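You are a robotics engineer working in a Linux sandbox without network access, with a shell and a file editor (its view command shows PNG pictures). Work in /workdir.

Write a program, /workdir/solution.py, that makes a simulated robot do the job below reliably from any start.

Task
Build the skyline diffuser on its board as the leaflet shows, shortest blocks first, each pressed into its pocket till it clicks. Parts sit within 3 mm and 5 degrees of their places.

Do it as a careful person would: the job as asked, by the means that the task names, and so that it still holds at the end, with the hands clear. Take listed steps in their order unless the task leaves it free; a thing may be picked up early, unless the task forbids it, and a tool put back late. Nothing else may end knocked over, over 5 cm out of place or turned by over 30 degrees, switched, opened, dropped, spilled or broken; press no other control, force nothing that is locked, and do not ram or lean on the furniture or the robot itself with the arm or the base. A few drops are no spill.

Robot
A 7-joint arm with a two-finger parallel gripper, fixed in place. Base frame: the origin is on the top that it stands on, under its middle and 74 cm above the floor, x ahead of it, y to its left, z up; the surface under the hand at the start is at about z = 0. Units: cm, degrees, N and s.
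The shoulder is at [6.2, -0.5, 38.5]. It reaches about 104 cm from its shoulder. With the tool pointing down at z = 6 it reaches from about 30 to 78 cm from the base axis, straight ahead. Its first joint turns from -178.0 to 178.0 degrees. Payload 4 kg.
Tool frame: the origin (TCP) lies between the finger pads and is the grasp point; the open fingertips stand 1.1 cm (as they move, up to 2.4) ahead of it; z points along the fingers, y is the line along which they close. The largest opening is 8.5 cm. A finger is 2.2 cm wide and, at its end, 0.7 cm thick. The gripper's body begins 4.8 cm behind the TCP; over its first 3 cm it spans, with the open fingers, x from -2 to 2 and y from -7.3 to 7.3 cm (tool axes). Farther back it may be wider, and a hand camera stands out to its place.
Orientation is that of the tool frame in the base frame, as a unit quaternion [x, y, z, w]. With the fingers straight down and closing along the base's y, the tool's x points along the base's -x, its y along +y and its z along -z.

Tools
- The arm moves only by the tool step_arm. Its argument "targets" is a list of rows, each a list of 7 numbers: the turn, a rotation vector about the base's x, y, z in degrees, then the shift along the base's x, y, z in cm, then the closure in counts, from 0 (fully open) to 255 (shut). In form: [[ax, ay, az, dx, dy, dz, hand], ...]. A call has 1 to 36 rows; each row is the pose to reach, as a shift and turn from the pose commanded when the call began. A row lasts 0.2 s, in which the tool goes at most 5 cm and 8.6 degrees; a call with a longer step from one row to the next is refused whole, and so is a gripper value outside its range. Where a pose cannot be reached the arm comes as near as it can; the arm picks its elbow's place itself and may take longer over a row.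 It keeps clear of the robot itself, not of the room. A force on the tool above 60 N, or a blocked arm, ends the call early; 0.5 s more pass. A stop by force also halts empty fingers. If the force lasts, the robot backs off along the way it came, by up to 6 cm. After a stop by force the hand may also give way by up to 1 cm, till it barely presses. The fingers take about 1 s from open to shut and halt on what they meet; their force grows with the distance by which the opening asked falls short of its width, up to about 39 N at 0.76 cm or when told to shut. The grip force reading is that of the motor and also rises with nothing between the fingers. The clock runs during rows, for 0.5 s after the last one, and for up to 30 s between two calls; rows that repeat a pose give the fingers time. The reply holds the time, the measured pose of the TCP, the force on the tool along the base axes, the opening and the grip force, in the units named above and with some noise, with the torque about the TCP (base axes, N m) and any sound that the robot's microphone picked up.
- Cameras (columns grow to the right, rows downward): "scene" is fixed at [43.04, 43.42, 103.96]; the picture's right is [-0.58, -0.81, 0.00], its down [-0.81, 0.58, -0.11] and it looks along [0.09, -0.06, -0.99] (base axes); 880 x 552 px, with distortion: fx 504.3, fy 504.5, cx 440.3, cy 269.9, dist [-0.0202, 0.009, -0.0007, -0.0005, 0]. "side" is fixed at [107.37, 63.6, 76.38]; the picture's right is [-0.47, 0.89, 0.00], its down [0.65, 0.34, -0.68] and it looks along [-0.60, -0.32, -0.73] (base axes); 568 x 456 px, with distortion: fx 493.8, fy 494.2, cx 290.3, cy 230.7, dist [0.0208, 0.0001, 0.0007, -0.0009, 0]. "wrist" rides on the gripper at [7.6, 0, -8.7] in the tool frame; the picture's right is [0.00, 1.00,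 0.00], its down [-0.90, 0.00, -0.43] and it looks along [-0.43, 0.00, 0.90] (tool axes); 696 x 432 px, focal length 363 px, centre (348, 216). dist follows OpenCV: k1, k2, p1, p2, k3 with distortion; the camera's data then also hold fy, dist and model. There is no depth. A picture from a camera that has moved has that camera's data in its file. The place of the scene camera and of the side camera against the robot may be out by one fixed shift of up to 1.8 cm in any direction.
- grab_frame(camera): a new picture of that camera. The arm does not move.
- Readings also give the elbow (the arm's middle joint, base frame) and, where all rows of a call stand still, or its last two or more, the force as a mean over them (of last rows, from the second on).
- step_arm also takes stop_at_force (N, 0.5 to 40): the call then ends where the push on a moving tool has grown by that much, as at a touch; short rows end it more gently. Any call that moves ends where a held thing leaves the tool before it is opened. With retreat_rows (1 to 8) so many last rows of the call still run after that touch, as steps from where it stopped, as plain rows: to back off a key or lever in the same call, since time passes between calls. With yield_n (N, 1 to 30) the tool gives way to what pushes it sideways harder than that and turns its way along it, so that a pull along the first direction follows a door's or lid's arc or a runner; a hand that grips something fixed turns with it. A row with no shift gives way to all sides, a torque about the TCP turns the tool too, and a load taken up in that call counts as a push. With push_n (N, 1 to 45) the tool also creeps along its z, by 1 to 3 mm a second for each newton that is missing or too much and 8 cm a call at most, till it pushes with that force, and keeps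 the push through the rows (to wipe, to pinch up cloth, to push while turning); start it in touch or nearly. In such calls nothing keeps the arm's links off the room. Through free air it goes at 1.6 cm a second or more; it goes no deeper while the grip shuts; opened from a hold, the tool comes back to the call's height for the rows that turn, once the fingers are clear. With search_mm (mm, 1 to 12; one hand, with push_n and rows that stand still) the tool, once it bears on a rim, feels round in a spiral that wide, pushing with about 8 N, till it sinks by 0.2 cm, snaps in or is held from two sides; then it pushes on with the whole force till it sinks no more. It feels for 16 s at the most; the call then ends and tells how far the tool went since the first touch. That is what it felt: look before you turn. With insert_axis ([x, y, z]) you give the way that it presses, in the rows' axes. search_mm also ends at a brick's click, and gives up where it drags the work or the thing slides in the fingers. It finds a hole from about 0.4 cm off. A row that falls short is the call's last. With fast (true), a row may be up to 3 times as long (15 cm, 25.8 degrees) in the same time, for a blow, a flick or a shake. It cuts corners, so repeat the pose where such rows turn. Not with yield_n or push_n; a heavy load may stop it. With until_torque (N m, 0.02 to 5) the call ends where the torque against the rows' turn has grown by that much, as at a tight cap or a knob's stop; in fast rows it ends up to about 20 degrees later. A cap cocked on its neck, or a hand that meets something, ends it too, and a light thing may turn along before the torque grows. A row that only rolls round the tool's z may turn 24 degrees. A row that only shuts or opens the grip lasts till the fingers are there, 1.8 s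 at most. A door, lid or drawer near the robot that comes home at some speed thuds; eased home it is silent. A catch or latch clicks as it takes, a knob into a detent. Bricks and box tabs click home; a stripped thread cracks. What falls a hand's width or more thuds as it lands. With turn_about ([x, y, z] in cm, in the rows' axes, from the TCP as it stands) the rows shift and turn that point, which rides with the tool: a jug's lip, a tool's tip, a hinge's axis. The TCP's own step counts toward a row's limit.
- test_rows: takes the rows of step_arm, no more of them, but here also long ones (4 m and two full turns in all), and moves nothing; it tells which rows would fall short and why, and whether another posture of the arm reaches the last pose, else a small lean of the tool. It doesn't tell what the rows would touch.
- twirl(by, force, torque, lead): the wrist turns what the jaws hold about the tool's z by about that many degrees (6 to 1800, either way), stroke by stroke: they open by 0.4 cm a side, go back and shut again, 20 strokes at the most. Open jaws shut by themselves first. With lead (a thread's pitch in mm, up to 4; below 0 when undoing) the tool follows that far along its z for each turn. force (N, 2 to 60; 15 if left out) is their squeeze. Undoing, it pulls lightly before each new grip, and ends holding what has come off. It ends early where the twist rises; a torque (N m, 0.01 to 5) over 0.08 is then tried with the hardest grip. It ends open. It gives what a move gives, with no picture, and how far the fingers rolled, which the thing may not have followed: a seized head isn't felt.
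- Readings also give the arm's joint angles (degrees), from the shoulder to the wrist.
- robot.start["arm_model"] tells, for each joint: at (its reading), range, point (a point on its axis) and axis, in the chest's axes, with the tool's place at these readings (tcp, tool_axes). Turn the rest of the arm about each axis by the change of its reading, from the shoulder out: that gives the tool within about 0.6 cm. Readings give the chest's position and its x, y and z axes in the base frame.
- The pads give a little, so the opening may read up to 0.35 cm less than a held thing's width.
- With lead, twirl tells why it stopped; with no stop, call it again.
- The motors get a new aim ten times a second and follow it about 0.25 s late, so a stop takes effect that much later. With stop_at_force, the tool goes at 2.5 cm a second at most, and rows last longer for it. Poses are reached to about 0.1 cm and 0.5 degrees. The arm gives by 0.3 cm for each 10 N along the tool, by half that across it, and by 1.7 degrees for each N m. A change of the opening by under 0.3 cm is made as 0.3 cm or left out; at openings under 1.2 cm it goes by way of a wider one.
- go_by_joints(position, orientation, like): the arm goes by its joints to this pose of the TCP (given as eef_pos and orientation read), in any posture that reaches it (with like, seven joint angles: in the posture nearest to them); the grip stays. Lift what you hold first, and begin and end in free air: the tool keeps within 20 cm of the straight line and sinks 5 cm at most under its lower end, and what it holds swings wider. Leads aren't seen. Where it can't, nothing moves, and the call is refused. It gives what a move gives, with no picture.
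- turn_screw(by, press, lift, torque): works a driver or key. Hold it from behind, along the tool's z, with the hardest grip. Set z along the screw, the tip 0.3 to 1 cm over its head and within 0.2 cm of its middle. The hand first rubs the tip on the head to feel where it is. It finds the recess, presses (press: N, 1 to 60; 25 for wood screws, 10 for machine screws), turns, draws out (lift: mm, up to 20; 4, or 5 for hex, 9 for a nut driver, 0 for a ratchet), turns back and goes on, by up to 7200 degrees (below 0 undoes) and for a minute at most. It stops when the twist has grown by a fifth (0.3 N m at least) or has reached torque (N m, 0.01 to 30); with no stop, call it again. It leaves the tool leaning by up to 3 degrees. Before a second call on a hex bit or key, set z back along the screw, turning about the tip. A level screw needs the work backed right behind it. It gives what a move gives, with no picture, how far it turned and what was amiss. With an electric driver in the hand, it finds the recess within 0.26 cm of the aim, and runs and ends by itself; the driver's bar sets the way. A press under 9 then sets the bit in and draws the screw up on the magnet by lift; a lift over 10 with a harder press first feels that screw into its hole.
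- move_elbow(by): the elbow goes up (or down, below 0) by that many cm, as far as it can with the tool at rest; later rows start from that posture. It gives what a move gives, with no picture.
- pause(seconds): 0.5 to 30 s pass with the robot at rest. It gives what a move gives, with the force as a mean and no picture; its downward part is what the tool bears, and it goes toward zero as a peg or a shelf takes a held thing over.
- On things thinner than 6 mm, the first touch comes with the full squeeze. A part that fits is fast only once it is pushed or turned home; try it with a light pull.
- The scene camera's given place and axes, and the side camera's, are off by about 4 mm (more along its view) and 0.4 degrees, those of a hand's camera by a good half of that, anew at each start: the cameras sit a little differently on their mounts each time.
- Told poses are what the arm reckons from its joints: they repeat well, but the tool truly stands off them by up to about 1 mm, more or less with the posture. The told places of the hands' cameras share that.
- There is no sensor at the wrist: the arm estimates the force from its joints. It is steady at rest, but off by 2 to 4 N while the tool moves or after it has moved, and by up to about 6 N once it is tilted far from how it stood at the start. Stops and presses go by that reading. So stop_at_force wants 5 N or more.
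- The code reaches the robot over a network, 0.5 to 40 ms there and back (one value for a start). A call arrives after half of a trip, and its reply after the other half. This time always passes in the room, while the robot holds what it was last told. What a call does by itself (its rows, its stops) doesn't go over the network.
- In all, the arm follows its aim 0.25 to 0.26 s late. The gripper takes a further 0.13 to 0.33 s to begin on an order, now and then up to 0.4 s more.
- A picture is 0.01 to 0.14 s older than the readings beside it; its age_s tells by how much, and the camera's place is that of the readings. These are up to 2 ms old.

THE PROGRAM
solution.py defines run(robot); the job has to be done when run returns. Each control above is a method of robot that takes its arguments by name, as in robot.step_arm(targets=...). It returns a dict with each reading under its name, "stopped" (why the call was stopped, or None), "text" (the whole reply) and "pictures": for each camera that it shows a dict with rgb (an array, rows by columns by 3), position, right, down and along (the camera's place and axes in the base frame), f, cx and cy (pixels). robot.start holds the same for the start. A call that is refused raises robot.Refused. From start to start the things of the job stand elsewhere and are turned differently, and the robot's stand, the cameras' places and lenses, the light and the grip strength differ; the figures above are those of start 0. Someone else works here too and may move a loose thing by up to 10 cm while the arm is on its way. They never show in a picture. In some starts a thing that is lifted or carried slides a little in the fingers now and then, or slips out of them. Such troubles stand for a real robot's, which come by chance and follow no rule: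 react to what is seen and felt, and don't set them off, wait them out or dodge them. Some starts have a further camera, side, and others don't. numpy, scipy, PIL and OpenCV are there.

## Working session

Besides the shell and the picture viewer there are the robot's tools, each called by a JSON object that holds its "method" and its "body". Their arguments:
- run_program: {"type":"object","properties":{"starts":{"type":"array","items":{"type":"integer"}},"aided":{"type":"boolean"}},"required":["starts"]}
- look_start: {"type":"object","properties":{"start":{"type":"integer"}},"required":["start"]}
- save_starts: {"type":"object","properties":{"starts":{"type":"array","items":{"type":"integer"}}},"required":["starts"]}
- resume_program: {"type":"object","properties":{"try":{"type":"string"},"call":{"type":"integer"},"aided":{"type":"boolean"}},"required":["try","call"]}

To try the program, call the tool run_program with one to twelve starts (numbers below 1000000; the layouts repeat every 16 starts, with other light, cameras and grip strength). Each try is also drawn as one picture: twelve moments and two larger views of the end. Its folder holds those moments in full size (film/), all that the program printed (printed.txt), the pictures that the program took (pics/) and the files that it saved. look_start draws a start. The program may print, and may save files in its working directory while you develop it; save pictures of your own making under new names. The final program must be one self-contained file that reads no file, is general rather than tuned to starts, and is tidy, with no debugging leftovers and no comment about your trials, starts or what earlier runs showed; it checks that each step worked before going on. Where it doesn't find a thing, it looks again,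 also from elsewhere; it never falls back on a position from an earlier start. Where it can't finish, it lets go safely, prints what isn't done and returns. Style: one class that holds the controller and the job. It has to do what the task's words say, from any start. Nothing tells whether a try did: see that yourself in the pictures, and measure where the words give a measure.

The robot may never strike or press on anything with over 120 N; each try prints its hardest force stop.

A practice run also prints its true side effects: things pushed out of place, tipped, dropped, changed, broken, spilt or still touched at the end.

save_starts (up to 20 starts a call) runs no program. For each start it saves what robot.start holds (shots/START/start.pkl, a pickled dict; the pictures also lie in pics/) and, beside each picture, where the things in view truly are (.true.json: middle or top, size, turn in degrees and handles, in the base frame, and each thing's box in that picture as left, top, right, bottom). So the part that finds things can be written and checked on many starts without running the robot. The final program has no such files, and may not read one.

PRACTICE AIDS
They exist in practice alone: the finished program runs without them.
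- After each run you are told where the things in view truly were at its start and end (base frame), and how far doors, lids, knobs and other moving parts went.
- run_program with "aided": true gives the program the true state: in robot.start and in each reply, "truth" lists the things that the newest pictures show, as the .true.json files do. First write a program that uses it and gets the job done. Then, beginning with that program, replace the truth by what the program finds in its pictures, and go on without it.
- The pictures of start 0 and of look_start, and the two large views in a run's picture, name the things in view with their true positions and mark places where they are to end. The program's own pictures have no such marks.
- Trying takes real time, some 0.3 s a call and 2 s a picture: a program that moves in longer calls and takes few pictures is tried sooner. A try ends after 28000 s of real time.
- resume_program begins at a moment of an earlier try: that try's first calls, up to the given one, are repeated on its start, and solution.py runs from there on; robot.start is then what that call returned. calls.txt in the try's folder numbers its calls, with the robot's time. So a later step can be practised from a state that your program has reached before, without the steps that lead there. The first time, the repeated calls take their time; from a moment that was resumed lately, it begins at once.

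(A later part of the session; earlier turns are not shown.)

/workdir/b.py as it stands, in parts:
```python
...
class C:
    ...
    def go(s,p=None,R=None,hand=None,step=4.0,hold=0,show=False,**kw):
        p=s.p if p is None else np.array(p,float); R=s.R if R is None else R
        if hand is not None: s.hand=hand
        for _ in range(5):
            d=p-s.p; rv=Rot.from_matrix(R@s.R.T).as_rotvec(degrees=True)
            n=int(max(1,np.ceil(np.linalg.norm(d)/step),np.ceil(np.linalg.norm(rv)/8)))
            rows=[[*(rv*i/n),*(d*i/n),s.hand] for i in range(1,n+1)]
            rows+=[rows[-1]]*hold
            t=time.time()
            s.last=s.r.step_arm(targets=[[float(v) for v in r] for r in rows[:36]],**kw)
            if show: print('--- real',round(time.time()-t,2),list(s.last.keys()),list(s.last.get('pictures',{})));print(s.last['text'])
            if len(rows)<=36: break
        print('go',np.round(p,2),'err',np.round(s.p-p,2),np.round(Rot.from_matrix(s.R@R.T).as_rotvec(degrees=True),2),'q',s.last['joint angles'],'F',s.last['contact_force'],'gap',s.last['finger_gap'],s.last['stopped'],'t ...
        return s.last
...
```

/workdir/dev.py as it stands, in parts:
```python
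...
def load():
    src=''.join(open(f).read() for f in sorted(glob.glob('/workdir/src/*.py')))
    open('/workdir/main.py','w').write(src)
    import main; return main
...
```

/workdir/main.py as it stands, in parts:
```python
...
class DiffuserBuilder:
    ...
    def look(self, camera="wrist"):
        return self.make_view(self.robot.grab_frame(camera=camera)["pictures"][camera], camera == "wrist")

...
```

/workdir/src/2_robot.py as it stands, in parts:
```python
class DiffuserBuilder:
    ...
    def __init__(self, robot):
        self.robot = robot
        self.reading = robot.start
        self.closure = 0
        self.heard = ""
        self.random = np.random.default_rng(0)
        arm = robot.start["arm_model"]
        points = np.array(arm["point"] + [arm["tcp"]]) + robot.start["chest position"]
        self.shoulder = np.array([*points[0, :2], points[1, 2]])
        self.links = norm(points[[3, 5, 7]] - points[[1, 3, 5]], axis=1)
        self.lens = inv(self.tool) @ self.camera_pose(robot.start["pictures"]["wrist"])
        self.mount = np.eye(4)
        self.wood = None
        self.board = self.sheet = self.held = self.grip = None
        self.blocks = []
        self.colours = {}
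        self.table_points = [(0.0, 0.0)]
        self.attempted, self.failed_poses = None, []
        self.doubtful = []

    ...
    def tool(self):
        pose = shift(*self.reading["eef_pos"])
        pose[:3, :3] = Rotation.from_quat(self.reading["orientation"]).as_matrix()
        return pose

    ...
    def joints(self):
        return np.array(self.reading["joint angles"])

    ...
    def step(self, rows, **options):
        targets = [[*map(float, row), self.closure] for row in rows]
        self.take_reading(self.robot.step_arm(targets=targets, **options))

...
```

```bash
cd /workdir; grep -vE '^  (loose|held|board)' runs/009_start0/printed.txt | cut -c1-200 | head -150
```

```text
BOARD [55.27 21.53] [ 0.02  0.22 -0.48  0.34 -0.18 -0.18] 1.0 6 t 44.0
MAP rybttb-rbyryyrtb [45.36  2.24] 7
STOCK 15 views 7 cpu 7 [('t', [25.3, 29.6, 1.9], np.float64(-0.0)), ('t', [71.4, 35.3, 1.9], np.float64(-0.0))] t 54.5
PICK ('yellow', array([71.27, 13.36]), 'tilt', 0, 'lean', 0) cpu 0.1 [23] t 54.5
  PLACE (2, 3) cpu 0.0
    [45] touch  F=[-1.3, -0.3, 1.8]  z=7.77
    [46]   F=[-7.1, -2.6, 18.5]  z=7.71
    [48]  snap F=[-2.4, -2.2, 6.1]  z=6.9
  -> set off seat [ 0.17  0.02 -0.09]
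PICK ('yellow', array([43.37, 40.78]), 'tilt', 0, 'lean', 0) cpu 0.1 [51] t 105.5
  PLACE (0, 1) cpu 0.0
    [75]  snap F=[-6.3, -2.6, 22.2]  z=6.93
  -> set off seat [-0.06  0.08  0.  ]
PICK ('yellow', array([50.42, 42.06]), 'tilt', 0, 'lean', 0) cpu 0.0 [78] t 145.4
  PLACE (2, 1) cpu 0.0
    [101] touch  F=[0.0, -0.7, -1.1]  z=7.73
    [102]   F=[-5.8, -3.6, 13.5]  z=7.72
    [104]   F=[-7.2, -4.2, 17.3]  z=7.7
    [106]   F=[-9.2, -5.5, 19.6]  z=7.69
  -> set off seat [0.06 0.   0.81]
    [117] touch  F=[0.4, 1.9, 1.5]  z=9.32
    [118]  snap F=[-7.1, -2.3, 22.4]  z=9.17
PRESSED HOME (2, 1) seated
PICK ('yellow', array([80.84, 38.1 ]), 'tilt', 38, 'lean', 38) cpu 0.0 [120] t 208.5
  PLACE (3, 0) cpu 0.0
    [145]   F=[-5.6, -0.5, 13.4]  z=7.29
    [147]   F=[-6.3, -0.6, 15.1]  z=7.29
    [149]   F=[-7.3, -1.0, 16.6]  z=7.29
  -> set off seat [-0.05 -0.03  0.02]
    [160] touch  F=[-1.4, 0.2, 1.9]  z=9.32
    [161]  snap F=[-9.1, -3.7, 20.5]  z=9.19
PRESSED HOME (3, 0) seated
PICK ('teal', array([41.36, 10.72]), 'tilt', 0, 'lean', 0) cpu 0.4 [163] t 282.2
  PLACE (0, 3) cpu 0.0
    [186] touch  F=[0.0, 1.5, 0.1]  z=10.31
    [187]   F=[-5.7, -1.3, 17.3]  z=10.3
    [189]   F=[-6.0, 0.4, 18.0]  z=10.25
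    [191]   F=[-3.6, 0.2, 11.2]  z=9.6
  -> set off seat [0.07 0.07 0.06]
    [202] touch  F=[-0.1, 1.8, 1.3]  z=11.84
    [203]  snap F=[-7.2, -1.3, 25.3]  z=11.69
PRESSED HOME (0, 3) seated
PICK ('teal', array([25.25, 29.6 ]), 'tilt', 0, 'lean', 90) cpu 0.4 [205] t 341.9
  PLACE (array([56.75, 35.67,  1.9 ]), np.float64(6.123233995736766e-17)) cpu 0.3
    [224] touch  F=[0.0, -0.8, -0.1]  z=3.26
PICK ('teal', array([56.75, 35.67]), 'tilt', 60, 'lean', 30) cpu 0.0 [226] t 380.9
  PLACE (3, 2) cpu 0.0
REFUSED go_by_joints it found no way there; nothing moved
Looking again: it found no way there; nothing moved.
STOCK 15 views 9 cpu 46 [('t', [71.4, 35.3, 1.9], np.float64(0.0))] t 488.7
  PLACE (1, 0) cpu 0.0
  PLACE (array([29.49, 26.9 ,  1.9 ]), np.float64(6.123233995736766e-17)) cpu 0.3
REFUSED go_by_joints it found no way there; nothing moved
Looking again: it found no way there; nothing moved.
STOCK 15 views 9 cpu 42 [('t', [71.4, 35.3, 1.9], np.float64(0.0))] t 585.2
  PLACE (array([56.73, 35.7 ,  1.9 ]), np.float64(6.123233995736766e-17)) cpu 0.2
REFUSED go_by_joints it found no way there; nothing moved
Looking again: it found no way there; nothing moved.
STOCK 15 views 9 cpu 41 [('t', [71.4, 35.3, 1.9], np.float64(0.0))] t 671.6
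  PLACE (array([26.83, 19.4 ,  1.9 ]), np.float64(6.123233995736766e-17)) cpu 0.3
REFUSED go_by_joints it found no way there; nothing moved
Looking again: it found no way there; nothing moved.
STOCK 15 views 3 cpu 3 [('t', [71.4, 35.3, 1.9], np.float64(-0.0))] t 697.7
  PLACE (array([28.13, 20.7 ,  1.9 ]), np.float64(6.123233995736766e-17)) cpu 0.3
  PLACE (3, 2) cpu 0.0
REFUSED go_by_joints it found no way there; nothing moved
Looking again: it found no way there; nothing moved.
REFUSED go_by_joints it found no way there; nothing moved
A view is out of reach: it found no way there; nothing moved
REFUSED go_by_joints it found no way there; nothing moved
A view is out of reach: it found no way there; nothing moved
REFUSED go_by_joints it found no way there; nothing moved
A view is out of reach: it found no way there; nothing moved
STOCK 15 views 8 cpu 37 [('t', [71.4, 35.3, 1.9], np.float64(0.0))] t 789.6
  PLACE (1, 0) cpu 0.0
    [391]   F=[-5.3, -3.8, 18.8]  z=8.78
    [393]  snap F=[-7.4, -5.1, 20.7]  z=8.68
  -> set off seat [-0.02 -0.17  0.01]
PICK None cpu 0.0 [396] t 821.9
PICK ('black', array([77.07, 28.93]), 'tilt', 15, 'lean', 15) cpu 0.3 [396] t 821.9
  PLACE (array([63.22,  2.26,  0.  ]), np.float64(1.0)) cpu 0.3
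    [416] touch  F=[0.7, 0.3, 1.0]  z=10.49
PICK ('teal', array([71.41, 35.26]), 'tilt', 22, 'lean', 68) cpu 0.4 [418] t 855.4
  PLACE (array([53.06,  3.22,  0.  ]), np.float64(1.0)) cpu 0.3
    [435] the arm was blocked (forearm on something outside); the commanded pose is now the measured one  F=[-0.3, 1.4, -0.6]  z=17.65
Looking again: the arm was stopped on its way: the arm was blocked (forearm on something outside); the commanded pose is now the measured one.
STOCK 15 views 9 cpu 41 [] t 969.2
  PLACE (array([26.44, 28.65,  0.  ]), np.float64(1.0)) cpu 0.2
REFUSED go_by_joints it found no way there; nothing moved
Looking again: it found no way there; nothing moved.
STOCK 15 views 9 cpu 41 [] t 1056.2
  PLACE (array([26.42, 28.62,  0.  ]), np.float64(1.0)) cpu 0.2
    [502] touch  F=[0.7, 1.7, -0.9]  z=4.15
PICK ('teal', array([26.42, 28.62]), 'tilt', 8, 'lean', 8) cpu 0.0 [504] t 1087.7
  PLACE (3, 2) cpu 0.0
    [528] touch  F=[0.0, 1.3, 1.8]  z=9.31
    [529]   F=[-7.5, -1.9, 17.7]  z=9.31
    [531]   F=[-9.5, -2.2, 21.5]  z=9.31
    [533]   F=[-9.3, -3.1, 23.1]  z=9.3
  -> set off seat [0.02 0.01 0.71]
    [543] touch  F=[-0.6, 0.1, 2.1]  z=11.83
    [544]  snap F=[-6.1, -3.1, 24.0]  z=11.67
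PRESSED HOME (3, 2) seated
PICK ('red', array([60.84, 42.12]), 'tilt', 0, 'lean', 0) cpu 0.1 [546] t 1164.1
  PLACE (1, 3) cpu 0.0
    [566] touch  F=[0.2, -1.1, 1.9]  z=12.11
    [567]  snap F=[-6.0, -0.4, 15.3]  z=11.92
  -> set off seat [ 0.16  0.04 -0.15]
PICK ('red', array([74.05,  1.92]), 'tilt', 0, 'lean', 0) cpu 0.1 [570] t 1198.4
  PLACE (0, 0) cpu 0.0
    [592] touch  F=[0.9, -0.9, 3.1]  z=11.02
    [593]   F=[-3.6, -2.8, 17.4]  z=10.99
    [595]   F=[-5.6, -2.7, 19.6]  z=10.99
    [597]  snap F=[-7.9, -3.6, 22.3]  z=10.9
  -> set off seat [-0.04  0.1  -0.07]
PICK ('red', array([39.55, 31.69]), 'tilt', 0, 'lean', 0) cpu 0.0 [600] t 1244.8
  PLACE (2, 2) cpu 0.0
    [622] touch  F=[0.5, -0.9, 1.0]  z=12.77
    [623]   F=[-4.0, -3.0, 16.0]  z=12.77
    [625]   F=[-4.9, -3.6, 19.8]  z=12.76
    [627]   F=[-5.7, -2.9, 21.1]  z=12.75
  -> set off seat [ 0.07 -0.04  0.74]
    [637] touch  F=[-1.1, -0.6, 2.4]  z=14.31
    [638]  snap F=[-7.1, -3.0, 23.6]  z=14.2
PRESSED HOME (2, 2) seated
PICK ('red', array([78.11, 21.2 ]), 'tilt', 15, 'lean', 15) cpu 0.0 [640] t 1303.1
  PLACE (3, 1) cpu 0.0
    [662] touch  F=[2.0, -1.4, -0.7]  z=11.98
    [663]   F=[-4.6, -3.3, 13.0]  z=12.0
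    [665]   F=[-6.6, -4.5, 14.9]  z=12.01
    [667]   F=[-7.7, -4.4, 17.8]  z=11.99
  -> set off seat [-0.11  0.03  0.75]
    [678]  snap F=[-8.9, -4.5, 27.0]  z=14.19
PRESSED HOME (3, 1) seated
PICK ('black', array([63.26,  2.32]), 'tilt', 0, 'lean', 0) cpu 0.2 [680] t 1362.5
  PLACE (0, 2) cpu 0.0
    [700] touch  F=[-0.3, 1.1, 1.1]  z=13.51
    [701]  snap F=[-4.3, -0.6, 16.2]  z=13.4
  -> set off seat [-0.04  0.17 -0.08]
PICK ('black', array([32.72, 39.54]), 'tilt', 0, 'lean', 0) cpu 0.1 [704] t 1397.6
  PLACE (3, 3) cpu 0.0
    [726] touch  F=[-0.8, -0.2, -1.0]  z=14.27
    [729]  snap F=[-7.7, -2.2, 16.0]  z=13.47
  -> set off seat [ 0.18 -0.02 -0.17]
PICK ('black', array([37.74, 23.22]), 'tilt', 0, 'lean', 0) cpu 0.1 [732] t 1437.4
  PLACE (1, 1) cpu 0.0
    [755]   F=[-2.3, -0.3, 17.8]  z=13.53
    [757]   F=[-4.5, -1.2, 21.6]  z=13.53
    [758]  snap F=[1.0, -1.6, 3.7]  z=13.39
  -> set off seat [-0.04  0.13 -0.11]
```

```bash
cd /workdir && ls -la --time-style=full-iso runs/008_start13 runs/009_start13 runs/009_start0 | cut -c30-120; cat >> dev.py <<'E'
def runlog(d): return pickle.load(open(glob.glob(f'/workdir/runs/{d}*/log.pkl')[0],'rb'))
E
cat > t11.py <<'E'
from dev import *
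from scipy.spatial.transform import Rotation as R
st,L=runlog('009_start0')
last=st
for i,(n,kw,r) in enumerate(L):
    if isinstance(r,str) or (r.get('stopped') and 'blocked' in r['stopped']): print(i+1,'from',last['joint angles'],last['eef_pos'],'\n    to',np.round(kw['like']),np.round(kw['position'],1), r if isinstance(r,str) else (r['joint angles'],r['elbow'],r['eef_pos']))
    if n!='grab_frame' and not isinstance(r,str):
        if n=='step_arm' and len(kw['targets'])==10 and np.linalg.norm(r['contact_force'])>9 and i%3==0:
            print('   press',np.round(kw['targets'][-1][3:],2),'moved',np.subtract(r['eef_pos'],last['eef_pos']),(R.from_quat(r['orientation'])*R.from_quat(last['orientation']).inv()).as_rotvec(degrees=True),'F',last['contact_force'],r['contact_force'],r.get('mean force'),r['ft_torque'])
        last=r
print(st['arm_model']['range'])
E
python t11.py
```

```text
4096 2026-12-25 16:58:36.240041989 +0000 .
4096 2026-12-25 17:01:14.328034890 +0000 ..
8612 1970-01-01 00:00:00.000000000 +0000 calls.txt
4096 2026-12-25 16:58:36.224041990 +0000 film
1431 1970-01-01 00:00:00.000000000 +0000 film.png
1369 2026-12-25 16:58:11.828043086 +0000 log.pkl
4096 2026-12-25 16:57:42.018267812 +0000 pics
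2610 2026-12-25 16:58:11.812043087 +0000 printed.txt
0338 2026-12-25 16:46:22.791378102 +0000 solution.py



4096 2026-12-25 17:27:21.747964499 +0000 .
4096 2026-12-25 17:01:14.328034890 +0000 ..
7271 1970-01-01 00:00:00.000000000 +0000 calls.txt
4096 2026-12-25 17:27:21.687964502 +0000 film
2446 1970-01-01 00:00:00.000000000 +0000 film.png
4412 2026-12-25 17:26:37.663966479 +0000 log.pkl
2288 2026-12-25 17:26:24.617998573 +0000 pics
4118 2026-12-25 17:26:37.625092286 +0000 printed.txt
3804 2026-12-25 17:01:14.289342794 +0000 solution.py



4096 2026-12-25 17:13:38.088001489 +0000 .
4096 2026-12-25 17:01:14.328034890 +0000 ..
1428 1970-01-01 00:00:00.000000000 +0000 calls.txt
4096 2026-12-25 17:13:38.064001490 +0000 film
3473 1970-01-01 00:00:00.000000000 +0000 film.png
1707 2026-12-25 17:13:08.836002802 +0000 log.pkl
4096 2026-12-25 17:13:00.109335985 +0000 pics
0972 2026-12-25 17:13:08.808002803 +0000 printed.txt
3804 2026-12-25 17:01:14.333221834 +0000 solution.py
   press [ -0.   -0.   -0.9 255. ] moved [-0.07  0.02 -0.06] [ 0.23 -0.1  -0.  ] F [-1.3, -0.3, 1.8] [-7.1, -2.6, 18.5] [-7.12, -2.52, 18.41] [0.18, 0.08, -0.01]
   press [  0.     0.    -1.14 255.  ] moved [-0.03  0.01  0.  ] [ 0.12 -0.11  0.  ] F [0.1, -0.5, -0.9] [-9.2, -5.5, 19.6] [-9.14, -5.55, 19.6] [0.34, 0.15, -0.08]
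   press [ -0.    -0.    -1.35 255.  ] moved [ 0.02  0.01 -0.15] [-0.02  0.11  0.  ] F [0.4, 1.9, 1.5] [-7.1, -2.3, 22.4] [-7.01, -2.3, 22.39] [-0.25, 0.4, -0.13]
   press [  0.02  -0.22  -0.73 255.  ] moved [ 0.01  0.   -0.02] [-0.13 -0.03  0.19] F [-0.1, -0.9, 2.4] [-5.6, -0.5, 13.4] [-5.64, -0.54, 13.62] [0.19, 0.24, 0.09]
   press [ -0.   -0.   -0.9 255. ] moved [ 0.   -0.03 -0.01] [ 0.23  0.01 -0.  ] F [0.0, 1.5, 0.1] [-5.7, -1.3, 17.3] [-5.64, -1.26, 17.23] [-0.04, 0.33, -0.02]
240 from [65.6, 61.9, -1.0, 80.4, -112.9, -70.6, 40.3] [51.97, 38.34, 18.01] 
    to [ 39.  52.  -0.  88. -78. -12. -12.] [67.  42.  17.7] it found no way there; nothing moved
276 from [63.4, 50.5, -0.4, 82.5, -54.5, 7.8, 39.9] [36.55, 69.95, 21.12] 
    to [ 79.  48.  -0.  97. -93. -31.  29.] [33.9 59.7 18.7] it found no way there; nothing moved
306 from [41.4, 61.4, 1.0, 51.4, -58.4, 2.9, 21.0] [76.21, 62.72, 33.66] 
    to [  65.   63.    0.   80. -116.  -66.   42.] [52.3 38.4 15.5] it found no way there; nothing moved
336 from [34.3, 57.6, 1.0, 42.5, -38.2, 33.9, 4.3] [74.28, 58.72, 37.54] 
    to [ 51.  55.   2.  63. -77.  -4.   9.] [65.4 67.6 35. ] it found no way there; nothing moved
352 from [93.9, 38.1, -3.7, 122.1, -134.0, -70.3, 15.6] [23.68, 23.39, 24.59] 
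    to [ 69.  45.  -2.  91. -55.   8.  31.] [26.2 67.8 21.5] it found no way there; nothing moved
355 from [64.2, 17.3, -4.0, 116.2, -67.5, -12.9, 11.2] [33.83, 52.35, 38.13] 
    to [ 38.   5.   0. 112.  -0.  53.   0.] [34.8 22.9 35.7] it found no way there; nothing moved
356 from [64.2, 17.3, -4.0, 116.2, -67.5, -12.9, 11.2] [33.83, 52.35, 38.13] 
    to [ 38.  12.   0. 103.  -0.  60.   0.] [37.3 24.9 35.5] it found no way there; nothing moved
357 from [64.2, 17.3, -4.0, 116.2, -67.5, -12.9, 11.2] [33.83, 52.35, 38.13] 
    to [38. 20.  0. 93.  0. 67.  0.] [39.7 26.8 35. ] it found no way there; nothing moved
   press [ -0.02   0.19  -0.79 255.  ] moved [ 0.1   0.02 -0.02] [-0.01  0.16  0.04] F [0.3, -0.3, 4.7] [-5.3, -3.8, 18.8] [-5.48, -3.84, 18.69] [0.29, 0.54, -0.15]
435 from [-8.4, 53.3, 0.6, 86.3, 33.2, -5.0, -58.9] [81.12, -10.13, 17.59] 
    to [-35.  51.   0. 117. 100. -69. -13.] [52.5  2.2 22.5] ([-27.4, 54.1, -2.5, 102.5, 74.3, -45.6, -36.6], [35.99, -16.2, 63.21], [70.18, -6.6, 17.65])
466 from [34.2, 61.0, -0.9, 37.7, -35.9, 29.7, 4.7] [76.98, 60.14, 38.03] 
    to [ 51.  61.   1.  53. -74. -12.  10.] [69.9 68.9 35.3] it found no way there; nothing moved
   press [  0.06   0.01  -0.89 255.  ] moved [0. 0. 0.] [0. 0. 0.] F [0.0, 1.3, 1.8] [-7.5, -1.9, 17.7] [-7.45, -1.94, 17.86] [-0.22, 0.15, 0.04]
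   press [  0.     0.    -1.35 255.  ] moved [ 0.05 -0.03 -0.16] [-0.18  0.18 -0.  ] F [-0.6, 0.1, 2.1] [-6.1, -3.1, 24.0] [-5.98, -3.22, 23.85] [-0.24, 0.26, -0.23]
   press [  0.    -0.    -1.02 255.  ] moved [ 0.05  0.02 -0.03] [-0.1   0.4   0.25] F [0.2, -0.9, 3.1] [-5.6, -2.7, 19.6] [-5.52, -2.67, 19.52] [0.11, 0.49, -0.06]
   press [ -0.     0.    -1.02 255.  ] moved [ 0.01  0.01 -0.01] [-0.11 -0.01 -0.11] F [0.6, -0.9, 1.3] [-4.9, -3.6, 19.8] [-4.99, -3.6, 19.73] [0.17, 0.37, -0.3]
   press [  0.14   0.01  -1.1  255.  ] moved [ 0.07  0.03 -0.03] [-0.11 -0.01 -0.01] F [0.0, -0.2, -0.7] [-7.7, -4.4, 17.8] [-7.8, -4.5, 18.0] [0.14, 0.55, 0.11]
   press [  0.    -0.    -1.02 255.  ] moved [ 0.06  0.03 -0.03] [-0.09  0.24 -0.09] F [0.1, 0.6, 4.8] [-4.5, -1.2, 21.6] [-4.55, -1.12, 21.54] [-0.32, 0.62, -0.11]
[[-175.0, 175.0], [-126.0, 126.0], [-175.0, 175.0], [2.0, 145.0], [-175.0, 175.0], [-117.0, 117.0], [-175.0, 175.0]]
```

```bash
cd /workdir && cat src/1_head.py src/2_robot.py
```

```text
"""Builds the skyline diffuser: every block goes into the pocket that the leaflet's map gives it.

The wrist camera is calibrated on the board. Board, leaflet and blocks are found by their colours
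and then fitted by their edges. Grips and ways are planned against a box model of hand and table.
Units are cm, degrees and N; a pose is a 4x4 matrix, and a box is a pair (pose, half sizes).
"""
import itertools
from types import SimpleNamespace as Record

import cv2
import numpy as np
from numpy.linalg import inv, norm
from scipy.optimize import linear_sum_assignment
from scipy.spatial.transform import Rotation

# The kit. A block's frame lies under the middle of its foot; the board's has y away from the label.
HEIGHT = {"yellow": 3.5, "teal": 6.0, "red": 8.5, "black": 11.0}
COUNT = {"yellow": 4, "teal": 3, "red": 4, "black": 4}
HALF, FOOT_HALF, FOOT = 1.9, 1.62, 1.1
BOARD_X, BOARD_Y, BOARD_TOP = 9.4, 10.2, 4.4
POCKET_HALF, POCKET_LIP, POCKET_FLOOR = 1.69, 4.2, 3.3
POCKETS = {(row, col): (4.0 * col - 6.0, 6.8 - 4.0 * row)
           for row in range(4) for col in range(4) if (row, col) != (1, 2)}
LABEL_X, LABEL_Y = (-7.0, 7.0), (-9.6, -8.0)
SHEET_HALF, SHEET_LENGTH, SHEET_LEAN = 21.1, 30.7, 60.0
MAP_MIDDLE, MAP_SCALE = (12.75, 6.6), 0.515

# The robot.
DOWN = np.diag([-1.0, 1.0, -1.0, 1.0])
PLATE = (-10.0, 11.9), (-13.5, 22.0), (0.0, 10.3)
JOINT_LOW = np.array([-170.0, 2.0, -170.0, 14.0, -160.0, -110.0, -160.0])
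JOINT_HIGH = np.array([170.0, 115.0, 170.0, 141.0, 160.0, 110.0, 160.0])
FULL_GAP, WIDE_GAP, NARROW_GAP, GRIP_GAP = 8.5, 5.4, 4.6, 2 * HALF
GUARD_FORCE = 9.0
GIVE = 0.015  # cm per N across the tool; twice that along it
QUARTERS = np.array([np.linalg.matrix_power([[0, -1, 0, 0], [1, 0, 0, 0], [0, 0, 1, 0], [0, 0, 0, 1]], k) for k in range(4)])
REGRIP = 3.0

# How far a fitted pose may be expected to change: three shifts and three turns.
ON_TABLE = np.array([1.0, 1.0, 0.03, 0.05, 0.05, 10.0])
IN_HAND = np.array([0.6, 0.08, 0.6, 0.02, 6.0, 0.02])
ACROSS_PADS = np.array([0.6, 0.08, 0.6, 0.02, 0.02, 0.02])
ANY_WAY = np.array([1.0, 1.0, 1.0, 10.0, 10.0, 10.0])
ON_MOUNT = np.array([0.3, 0.3, 0.6, 0.4, 0.4, 0.4])


def turn(axis, degrees):
    angle = np.radians(np.asarray(degrees, float))
    i, j = {"x": (1, 2), "y": (2, 0), "z": (0, 1)}[axis]
    pose = np.tile(np.eye(4), angle.shape + (1, 1))
    pose[..., i, i] = pose[..., j, j] = np.cos(angle)
    pose[..., j, i], pose[..., i, j] = np.sin(angle), -np.sin(angle)
    return pose


def shift(x, y, z):
    offset = np.stack(np.broadcast_arrays(x, y, z), -1)
    pose = np.tile(np.eye(4), offset.shape[:-1] + (1, 1))
    pose[..., :3, 3] = offset
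    return pose


def twist(change):
    """The pose for three shifts and a rotation vector."""
    pose = shift(change[..., 0], change[..., 1], change[..., 2])
    pose[..., :3, :3] = Rotation.from_rotvec(change[..., 3:], degrees=True).as_matrix()
    return pose


def difference(start, end):
    """Shift and rotation vector from one pose to another, in the base's axes."""
    rotation = Rotation.from_matrix(end[:3, :3] @ start[:3, :3].T)
    return end[:3, 3] - start[:3, 3], rotation.as_rotvec(degrees=True)


def carry(pose, points):
    return np.asarray(points, float) @ np.swapaxes(pose[..., :3, :3], -1, -2) + pose[..., None, :3, 3]


def grid(*axes):
    return np.array(list(itertools.product(*axes)), float)


def ramp(value, width):
    return np.clip(0.5 + value / width, 0, 1)


def box(frame, xs, ys, zs):
    ends = np.array([xs, ys, zs], float)
    return frame @ shift(*ends.mean(1)), np.abs(ends[:, 1] - ends[:, 0]) / 2


def grown(boxes, margin):
    return [(pose, half + margin) for pose, half in boxes]


def corners(solid):
    return carry(solid[0], grid(*[(-1, 1)] * 3) * solid[1])


def distance_to(points, boxes):
    """Distances from points (..., 3) to boxes, as (..., box)."""
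    poses, halves = map(np.array, zip(*boxes))
    axes = poses[:, :3, :3].transpose(1, 0, 2).reshape(3, -1)
    origins = np.einsum("ki,kij->kj", poses[:, :3, 3], poses[:, :3, :3])
    local = (points @ axes).reshape(points.shape[:-1] + (-1, 3)) - origins
    return norm(np.maximum(np.abs(local) - halves, 0), axis=-1)


def clearance(frames, parts, obstacles, enough=1.0):
    """For each frame, the least gap between its boxes and the obstacles (by separating axes)."""
    part_poses, part_halves = map(np.array, zip(*parts))
    poses, halves = map(np.array, zip(*obstacles))
    least = np.full(len(frames), float(enough))
    for first in range(0, len(frames), 500):
        placed = frames[first:first + 500, None] @ part_poses
        apart = distance_to(placed[..., :3, 3], obstacles) - norm(part_halves, axis=1)[:, None]
        n, m, k = np.nonzero(apart < enough)
        relative = inv(poses)[k] @ placed[n, m]
        own = relative[:, :3, :3].transpose(0, 2, 1)
        other = np.broadcast_to(np.eye(3), own.shape)
        axes = np.concatenate([other, own, np.cross(other[:, :, None], own[:, None]).reshape(-1, 9, 3)], 1)
        length = norm(axes, axis=2)
        gaps = (np.abs(axes @ relative[:, :3, 3:]) - np.abs(axes) @ halves[k][:, :, None]
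                - np.abs(axes @ relative[:, :3, :3]) @ part_halves[m][:, :, None])[..., 0]
        gaps = np.where(length > 1e-3, gaps / np.maximum(length, 1e-3), -np.inf)
        np.minimum.at(least, first + n, gaps.max(1))
    return least


def hidden(eye, points, boxes):
    """Which points the boxes hide from the eye."""
    poses, halves = map(np.array, zip(*boxes))
    start = carry(inv(poses), [eye])
    ray = carry(inv(poses), points) - start
    ray[np.abs(ray) < 1e-9] = 1e-9
    low, high = (-halves[:, None] - start) / ray, (halves[:, None] - start) / ray
    enter, leave = np.minimum(low, high).max(2), np.maximum(low, high).min(2)
    return ((enter < leave) & (enter < 1) & (leave > 0)).any(0)


def sample(image, pixels):
    """Image values at pixels (rows, columns, 2); zero outside."""
    pixels = np.clip(pixels, -9999, 9999).astype(np.float32)
    return np.concatenate([cv2.remap(image, pixels[i:i + 30000], None, cv2.INTER_LINEAR)
                           for i in range(0, len(pixels), 30000)])


def edges_of(solid, paint, spacing=0.35):
    """Points along a box's edges, with each edge's direction and its faces' normals, scaled by their widths."""
    pose, half = solid
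    axes, found = pose[:3, :3].T, []
    flat = half[2] == 0
    for i, j, k in ((0, 1, 2), (1, 0, 2)) + (() if flat else ((2, 0, 1),)):
        steps = np.linspace(0.35 - half[i], half[i] - 0.35, max(2, int(2 * half[i] / spacing)))
        for a, b in itertools.product((-1, 1), (1,) if flat else (-1, 1)):
            points = pose[:3, 3] + steps[:, None] * axes[i] + a * half[j] * axes[j] + b * half[k] * axes[k]
            found.append(Record(points=points, along=axes[i], middle=pose[:3, 3], paint=paint,
                                faces=np.array([-2 * half[j] * axes[k] if flat else 2 * a * half[k] * axes[j],
                                                2 * b * half[j] * axes[k]])))
    return found


def patch(paint, points, weight, normal=(0, 0, 1)):
    """Surface points that speak for a pose (against it, with a weight below 0) where they show a paint."""
    return Record(paint=paint, points=points, weights=np.full(len(points), weight / len(points)),
                  normals=np.tile(np.array(normal, float), (len(points), 1)))


class DiffuserBuilder:
    """The robot's controller and the job. A step that goes wrong raises RuntimeError and is planned anew."""

    def __init__(self, robot):
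        self.robot = robot
        self.reading = robot.start
        self.closure = 0
        self.heard = ""
        self.random = np.random.default_rng(0)
        arm = robot.start["arm_model"]
        points = np.array(arm["point"] + [arm["tcp"]]) + robot.start["chest position"]
        self.shoulder = np.array([*points[0, :2], points[1, 2]])
        self.links = norm(points[[3, 5, 7]] - points[[1, 3, 5]], axis=1)
        self.lens = inv(self.tool) @ self.camera_pose(robot.start["pictures"]["wrist"])
        self.mount = np.eye(4)
        self.wood = None
        self.board = self.sheet = self.held = self.grip = None
        self.blocks = []
        self.colours = {}
        self.table_points = [(0.0, 0.0)]
        self.attempted, self.failed_poses = None, []
        self.doubtful = []

    # ---------------------------------------------------------------- the arm and the hand

    @property
    def tool(self):
        pose = shift(*self.reading["eef_pos"])
        pose[:3, :3] = Rotation.from_quat(self.reading["orientation"]).as_matrix()
        return pose

    @property
    def joints(self):
        return np.array(self.reading["joint angles"])

    def bearing(self, point):
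        return np.degrees(np.arctan2(point[..., 1] - self.shoulder[1], point[..., 0] - self.shoulder[0]))

    def forward(self, joints):
        pose = shift(*self.shoulder) @ turn("z", joints[:, 0])
        for i, link in enumerate(self.links):
            pose = pose @ turn("y", joints[:, 2 * i + 1]) @ shift(0, 0, link) @ turn("z", -joints[:, 2 * i + 2])
        return pose @ turn("z", 180)

    def inverse(self, poses, near=None):
        """Joint angles with the elbow up, and whether they lie well within the arm's limits."""
        upper, fore, hand = self.links
        wrist = poses[:, :3, 3] - hand * poses[:, :3, 2]
        out, up = norm((wrist - self.shoulder)[:, :2], axis=1), wrist[:, 2] - self.shoulder[2]
        bend = np.arccos(np.clip((out ** 2 + up ** 2 - upper ** 2 - fore ** 2) / (2 * upper * fore), -1, 1))
        lean = np.degrees(np.arctan2(out, up) - np.arctan2(fore * np.sin(bend), upper + fore * np.cos(bend)))
        swing, bend = self.bearing(wrist), np.degrees(bend)
        rest = turn("y", -lean - bend) @ turn("z", -swing) @ poses @ turn("z", 180)
        pitch = np.degrees(np.arccos(np.clip(rest[:, 2, 2], -1, 1)))
        roll = np.where(pitch < 3, 0, np.degrees(np.arctan2(rest[:, 1, 2], rest[:, 0, 2])))
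        spin = np.degrees(np.arctan2(rest[:, 1, 0] - rest[:, 0, 1], rest[:, 0, 0] + rest[:, 1, 1])) - roll
        both = np.array([[swing, lean, 0 * lean, bend, flip - roll, sign * pitch, flip - spin]
                         for flip, sign in ((0, 1), (180, -1))]).transpose(0, 2, 1)
        both = (both + 180) % 360 - 180
        fits = ((both >= JOINT_LOW) & (both <= JOINT_HIGH)).all(2)
        if near is None:
            pick = np.argmin(np.abs(both[..., 4]) + 0.5 * np.abs(both[..., 6]) + 1000 * ~fits, axis=0)
        else:
            pick = np.argmin(np.abs(both - near).sum(2), axis=0)
        every = np.arange(len(poses))
        return both[pick, every], fits[pick, every]

    @staticmethod
    def fingertip(gap):
        """How far the fingertips stand ahead of the TCP; they swing forward as they close."""
        return np.sqrt(5.75 ** 2 - (gap / 2 - 0.57) ** 2) - 3.3

    def finger_boxes(self, gap):
        half, tip = gap / 2, self.fingertip(gap)
        parts = [(1.1, half, half + 0.75, tip - 3.75, tip),
                 (1.0, half, half + 1.45, tip - 3.75, tip - 0.6),
                 (1.4, half, half + 2.4, tip - 5.0, tip - 3.6),
                 (1.4, half, half + 3.5, tip - 7.0, tip - 4.2),
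                 (2.0, half, half + 1.4, -8.5, tip - 5.2),
                 (1.4, 3.0, max(7.1, half + 3.3), -9.8, tip - 7.0)]
        boxes = [box(np.eye(4), (-x, x), (side * y0, side * y1), (z0, z1))
                 for x, y0, y1, z0, z1 in parts for side in (-1, 1)]
        return boxes + [box(np.eye(4), (-2.0, 2.0), (-4.3, 4.3), (-10.5, -4.8))]

    def hand_boxes(self, gap):
        """Fingers, then the gripper's body, the box at its back, both cameras and the wrist."""
        parts = [((-3.8, 3.8), 3.8, (-27.0, -10.3)), ((-5.6, -3.2), 1.9, (-12.5, -8.4)),
                 ((3.8, 10.3), 1.6, (-13.0, -8.2)), ((3.8, 8.2), 4.9, (-17.4, -14.0)),
                 ((-5.5, 5.5), 5.5, (-36.5, -26.0))]
        return self.finger_boxes(gap) + grown([box(np.eye(4), xs, (-y, y), zs) for xs, y, zs in parts], 0.3)

    def take_reading(self, reply):
        self.reading = reply
        self.heard += str(reply.get("heard", ""))
        if self.held:
            self.held.pose = self.tool @ inv(self.grip)
            if reply["finger_gap"] < GRIP_GAP - 0.6 or "left the" in (reply["stopped"] or ""):
                colour, self.held = self.held.colour, None
                self.blocks = [block for block in self.blocks if block.state != "held"]
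                raise RuntimeError(f"the {colour} block slipped out of the fingers")

    def step(self, rows, **options):
        targets = [[*map(float, row), self.closure] for row in rows]
        self.take_reading(self.robot.step_arm(targets=targets, **options))

    def move(self, goal, guard=None):
        """Moves the tool in a straight line. Returns False if it met something on the way."""
        offset, rotation = difference(self.tool, goal)
        count = int(np.clip(np.ceil(max(norm(offset) / (0.5 if guard else 2.5), norm(rotation) / 5)), 1, 35))
        rows = [np.r_[rotation, offset] * min(1, i / count) for i in range(1, count + 2)]
        self.step(rows, **({"stop_at_force": guard} if guard else {}))
        offset, rotation = difference(self.tool, goal)
        return not self.reading["stopped"] and norm(offset) < 0.5 and norm(rotation) < 2

    def reach(self, goal, guard=GUARD_FORCE):
        if not self.move(goal, guard):
            raise RuntimeError(f"the hand stopped short of its goal: {self.reading['stopped']}")

    def settle(self, goal):
        """Takes out what a move has left of the way to the goal."""
        for _ in range(2):
            offset, rotation = difference(self.tool, goal)
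            if norm(offset) > 0.05 or norm(rotation) > 0.2:
                self.move(goal)

    def rise(self, by):
        """Goes straight up, as far as the arm reaches."""
        steps = shift(0, 0, np.linspace(0, by, 9)) @ self.tool
        bends = self.inverse(steps)[0][:, 3]
        self.move(steps[max(1, np.argmin(np.r_[bends[1:] > 8, False]))])

    def press(self, force):
        """Presses straight down with about that force, by aiming past the touch by what the arm gives, and lets off."""
        start, push = self.tool, np.array([0, 0, -force])
        stroke = GIVE * (push + start[:3, 2] * (start[:3, 2] @ push))
        self.step([np.r_[0, 0, 0, stroke * min(1, i / 7)] for i in range(1, 11)])
        if not self.reading["stopped"]:
            back = self.tool[:3, 3] - start[:3, 3] - stroke
            self.step([np.r_[0, 0, 0, back * min(1, i / 3)] for i in range(1, 5)])

    def set_gap(self, gap):
        self.closure = 255 if gap == 0 else int(np.clip(round((8.52 - gap) / 0.0334), 0, 255))
        self.step(np.zeros((3, 6)))

    def go_by_joints(self, start, end):
        """Follows the straight line between two postures, in parts where the tool would swing wide."""
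        path = self.forward(np.linspace(start, end, 11))
        points = path[:, :3, 3]
        if (norm(points - np.linspace(points[0], points[-1], 11), axis=1).max() > 12
                or points[:, 2].min() < min(points[0, 2], points[-1, 2]) - 3):
            self.go_by_joints(start, (start + end) / 2)
            self.go_by_joints((start + end) / 2, end)
            return
        orientation = Rotation.from_matrix(path[-1, :3, :3]).as_quat()
        self.take_reading(self.robot.go_by_joints(position=points[-1].tolist(), orientation=orientation.tolist(),
                                                  like=end.tolist()))
        if self.reading["stopped"]:
            raise RuntimeError(f"the arm was stopped on its way: {self.reading['stopped']}")

    def travel(self, goal, posture):
        """Goes up, across and to the goal or straight above it, higher than any loose block can stand."""
        parts = self.hand_boxes(self.reading["finger_gap"])
        if self.held:
            parts.append(box(inv(self.grip), (-HALF, HALF), (-HALF, HALF), (0, HEIGHT[self.held.colour])))
        obstacles = self.obstacles(self.held) + [box(np.eye(4), (-200, 200), (-200, 200), (0, max(HEIGHT.values())))]
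        for _ in range(3):
            ends = np.array([self.tool, goal])
            lowest = np.array([min(corners((end @ pose, half))[:, 2].min() for pose, half in parts) for end in ends])
            for level in np.arange(12.5, 45, 1.5):
                lifts = np.maximum(level - lowest, 0)
                joints, fits = self.inverse(shift(0, 0, lifts) @ ends, np.array([self.joints, posture]))
                start = joints[0] if lifts[0] > 0.3 else self.joints
                path = self.forward(np.linspace(start, joints[1], 40))
                if fits[1] and start[3] > 8 and clearance(path, parts, obstacles, 1.5).min() > 0.9:
                    break
            else:
                raise RuntimeError("there is no free way for the arm")
            if lifts[0] <= 0.3:
                break
            self.reach(shift(0, 0, lifts[0]) @ self.tool, guard=None)
        self.go_by_joints(self.joints, joints[1])
        self.move(shift(0, 0, lifts[1]) @ goal)

    # ---------------------------------------------------------------- the model of the table

    def seat(self, cell):
        return self.board.pose @ shift(*POCKETS[cell], POCKET_FLOOR)

    def in_state(self, *states):
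        return [block for block in self.blocks if block.state in states]

    def set_board(self, pose):
        self.board.pose = pose
        for block in self.in_state("set", "seated"):
            block.pose = self.seat(block.cell)

    @staticmethod
    def block_boxes(colour, pose):
        """The painted body and the bare foot."""
        return [box(pose, (-HALF, HALF), (-HALF, HALF), (FOOT, HEIGHT[colour])),
                box(pose, (-FOOT_HALF, FOOT_HALF), (-FOOT_HALF, FOOT_HALF), (0, FOOT))]

    def board_box(self, top=BOARD_TOP):
        return box(self.board.pose, (-BOARD_X, BOARD_X), (-BOARD_Y, BOARD_Y), (0, top))

    def room_boxes(self):
        """The robot's stand, the leaflet, and all that lies behind the leaflet, where a wall may be."""
        boxes = [box(np.eye(4), *PLATE), box(shift(*self.shoulder[:2], 0), (-7, 7), (-7, 7), (0, 48))]
        if self.sheet:
            face = self.sheet.pose @ turn("x", SHEET_LEAN)
            boxes += grown([box(face, (-SHEET_HALF, SHEET_HALF), (0, SHEET_LENGTH), (-6, 0))], 0.8)
            depth = SHEET_LENGTH * np.cos(np.radians(SHEET_LEAN))
            boxes.append(box(self.sheet.pose, (-45, 45), (depth + 2, depth + 60), (0, 150)))
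        return boxes

    def boxes_of(self, states, without, margin):
        return [part for block in self.in_state(*states) if not any(block is other for other in without)
                for part in grown(self.block_boxes(block.colour, block.pose), margin)]

    def loose_boxes(self, *without):
        return self.boxes_of(["loose"], without, 0.25)

    def obstacles(self, *without):
        table = [box(np.eye(4), (-200, 200), (-200, 200), (-20, 0.2))] + grown([self.board_box()], 0.15)
        return table + self.room_boxes() + self.loose_boxes(*without) + self.boxes_of(["set", "seated"], without, 0.12)
```

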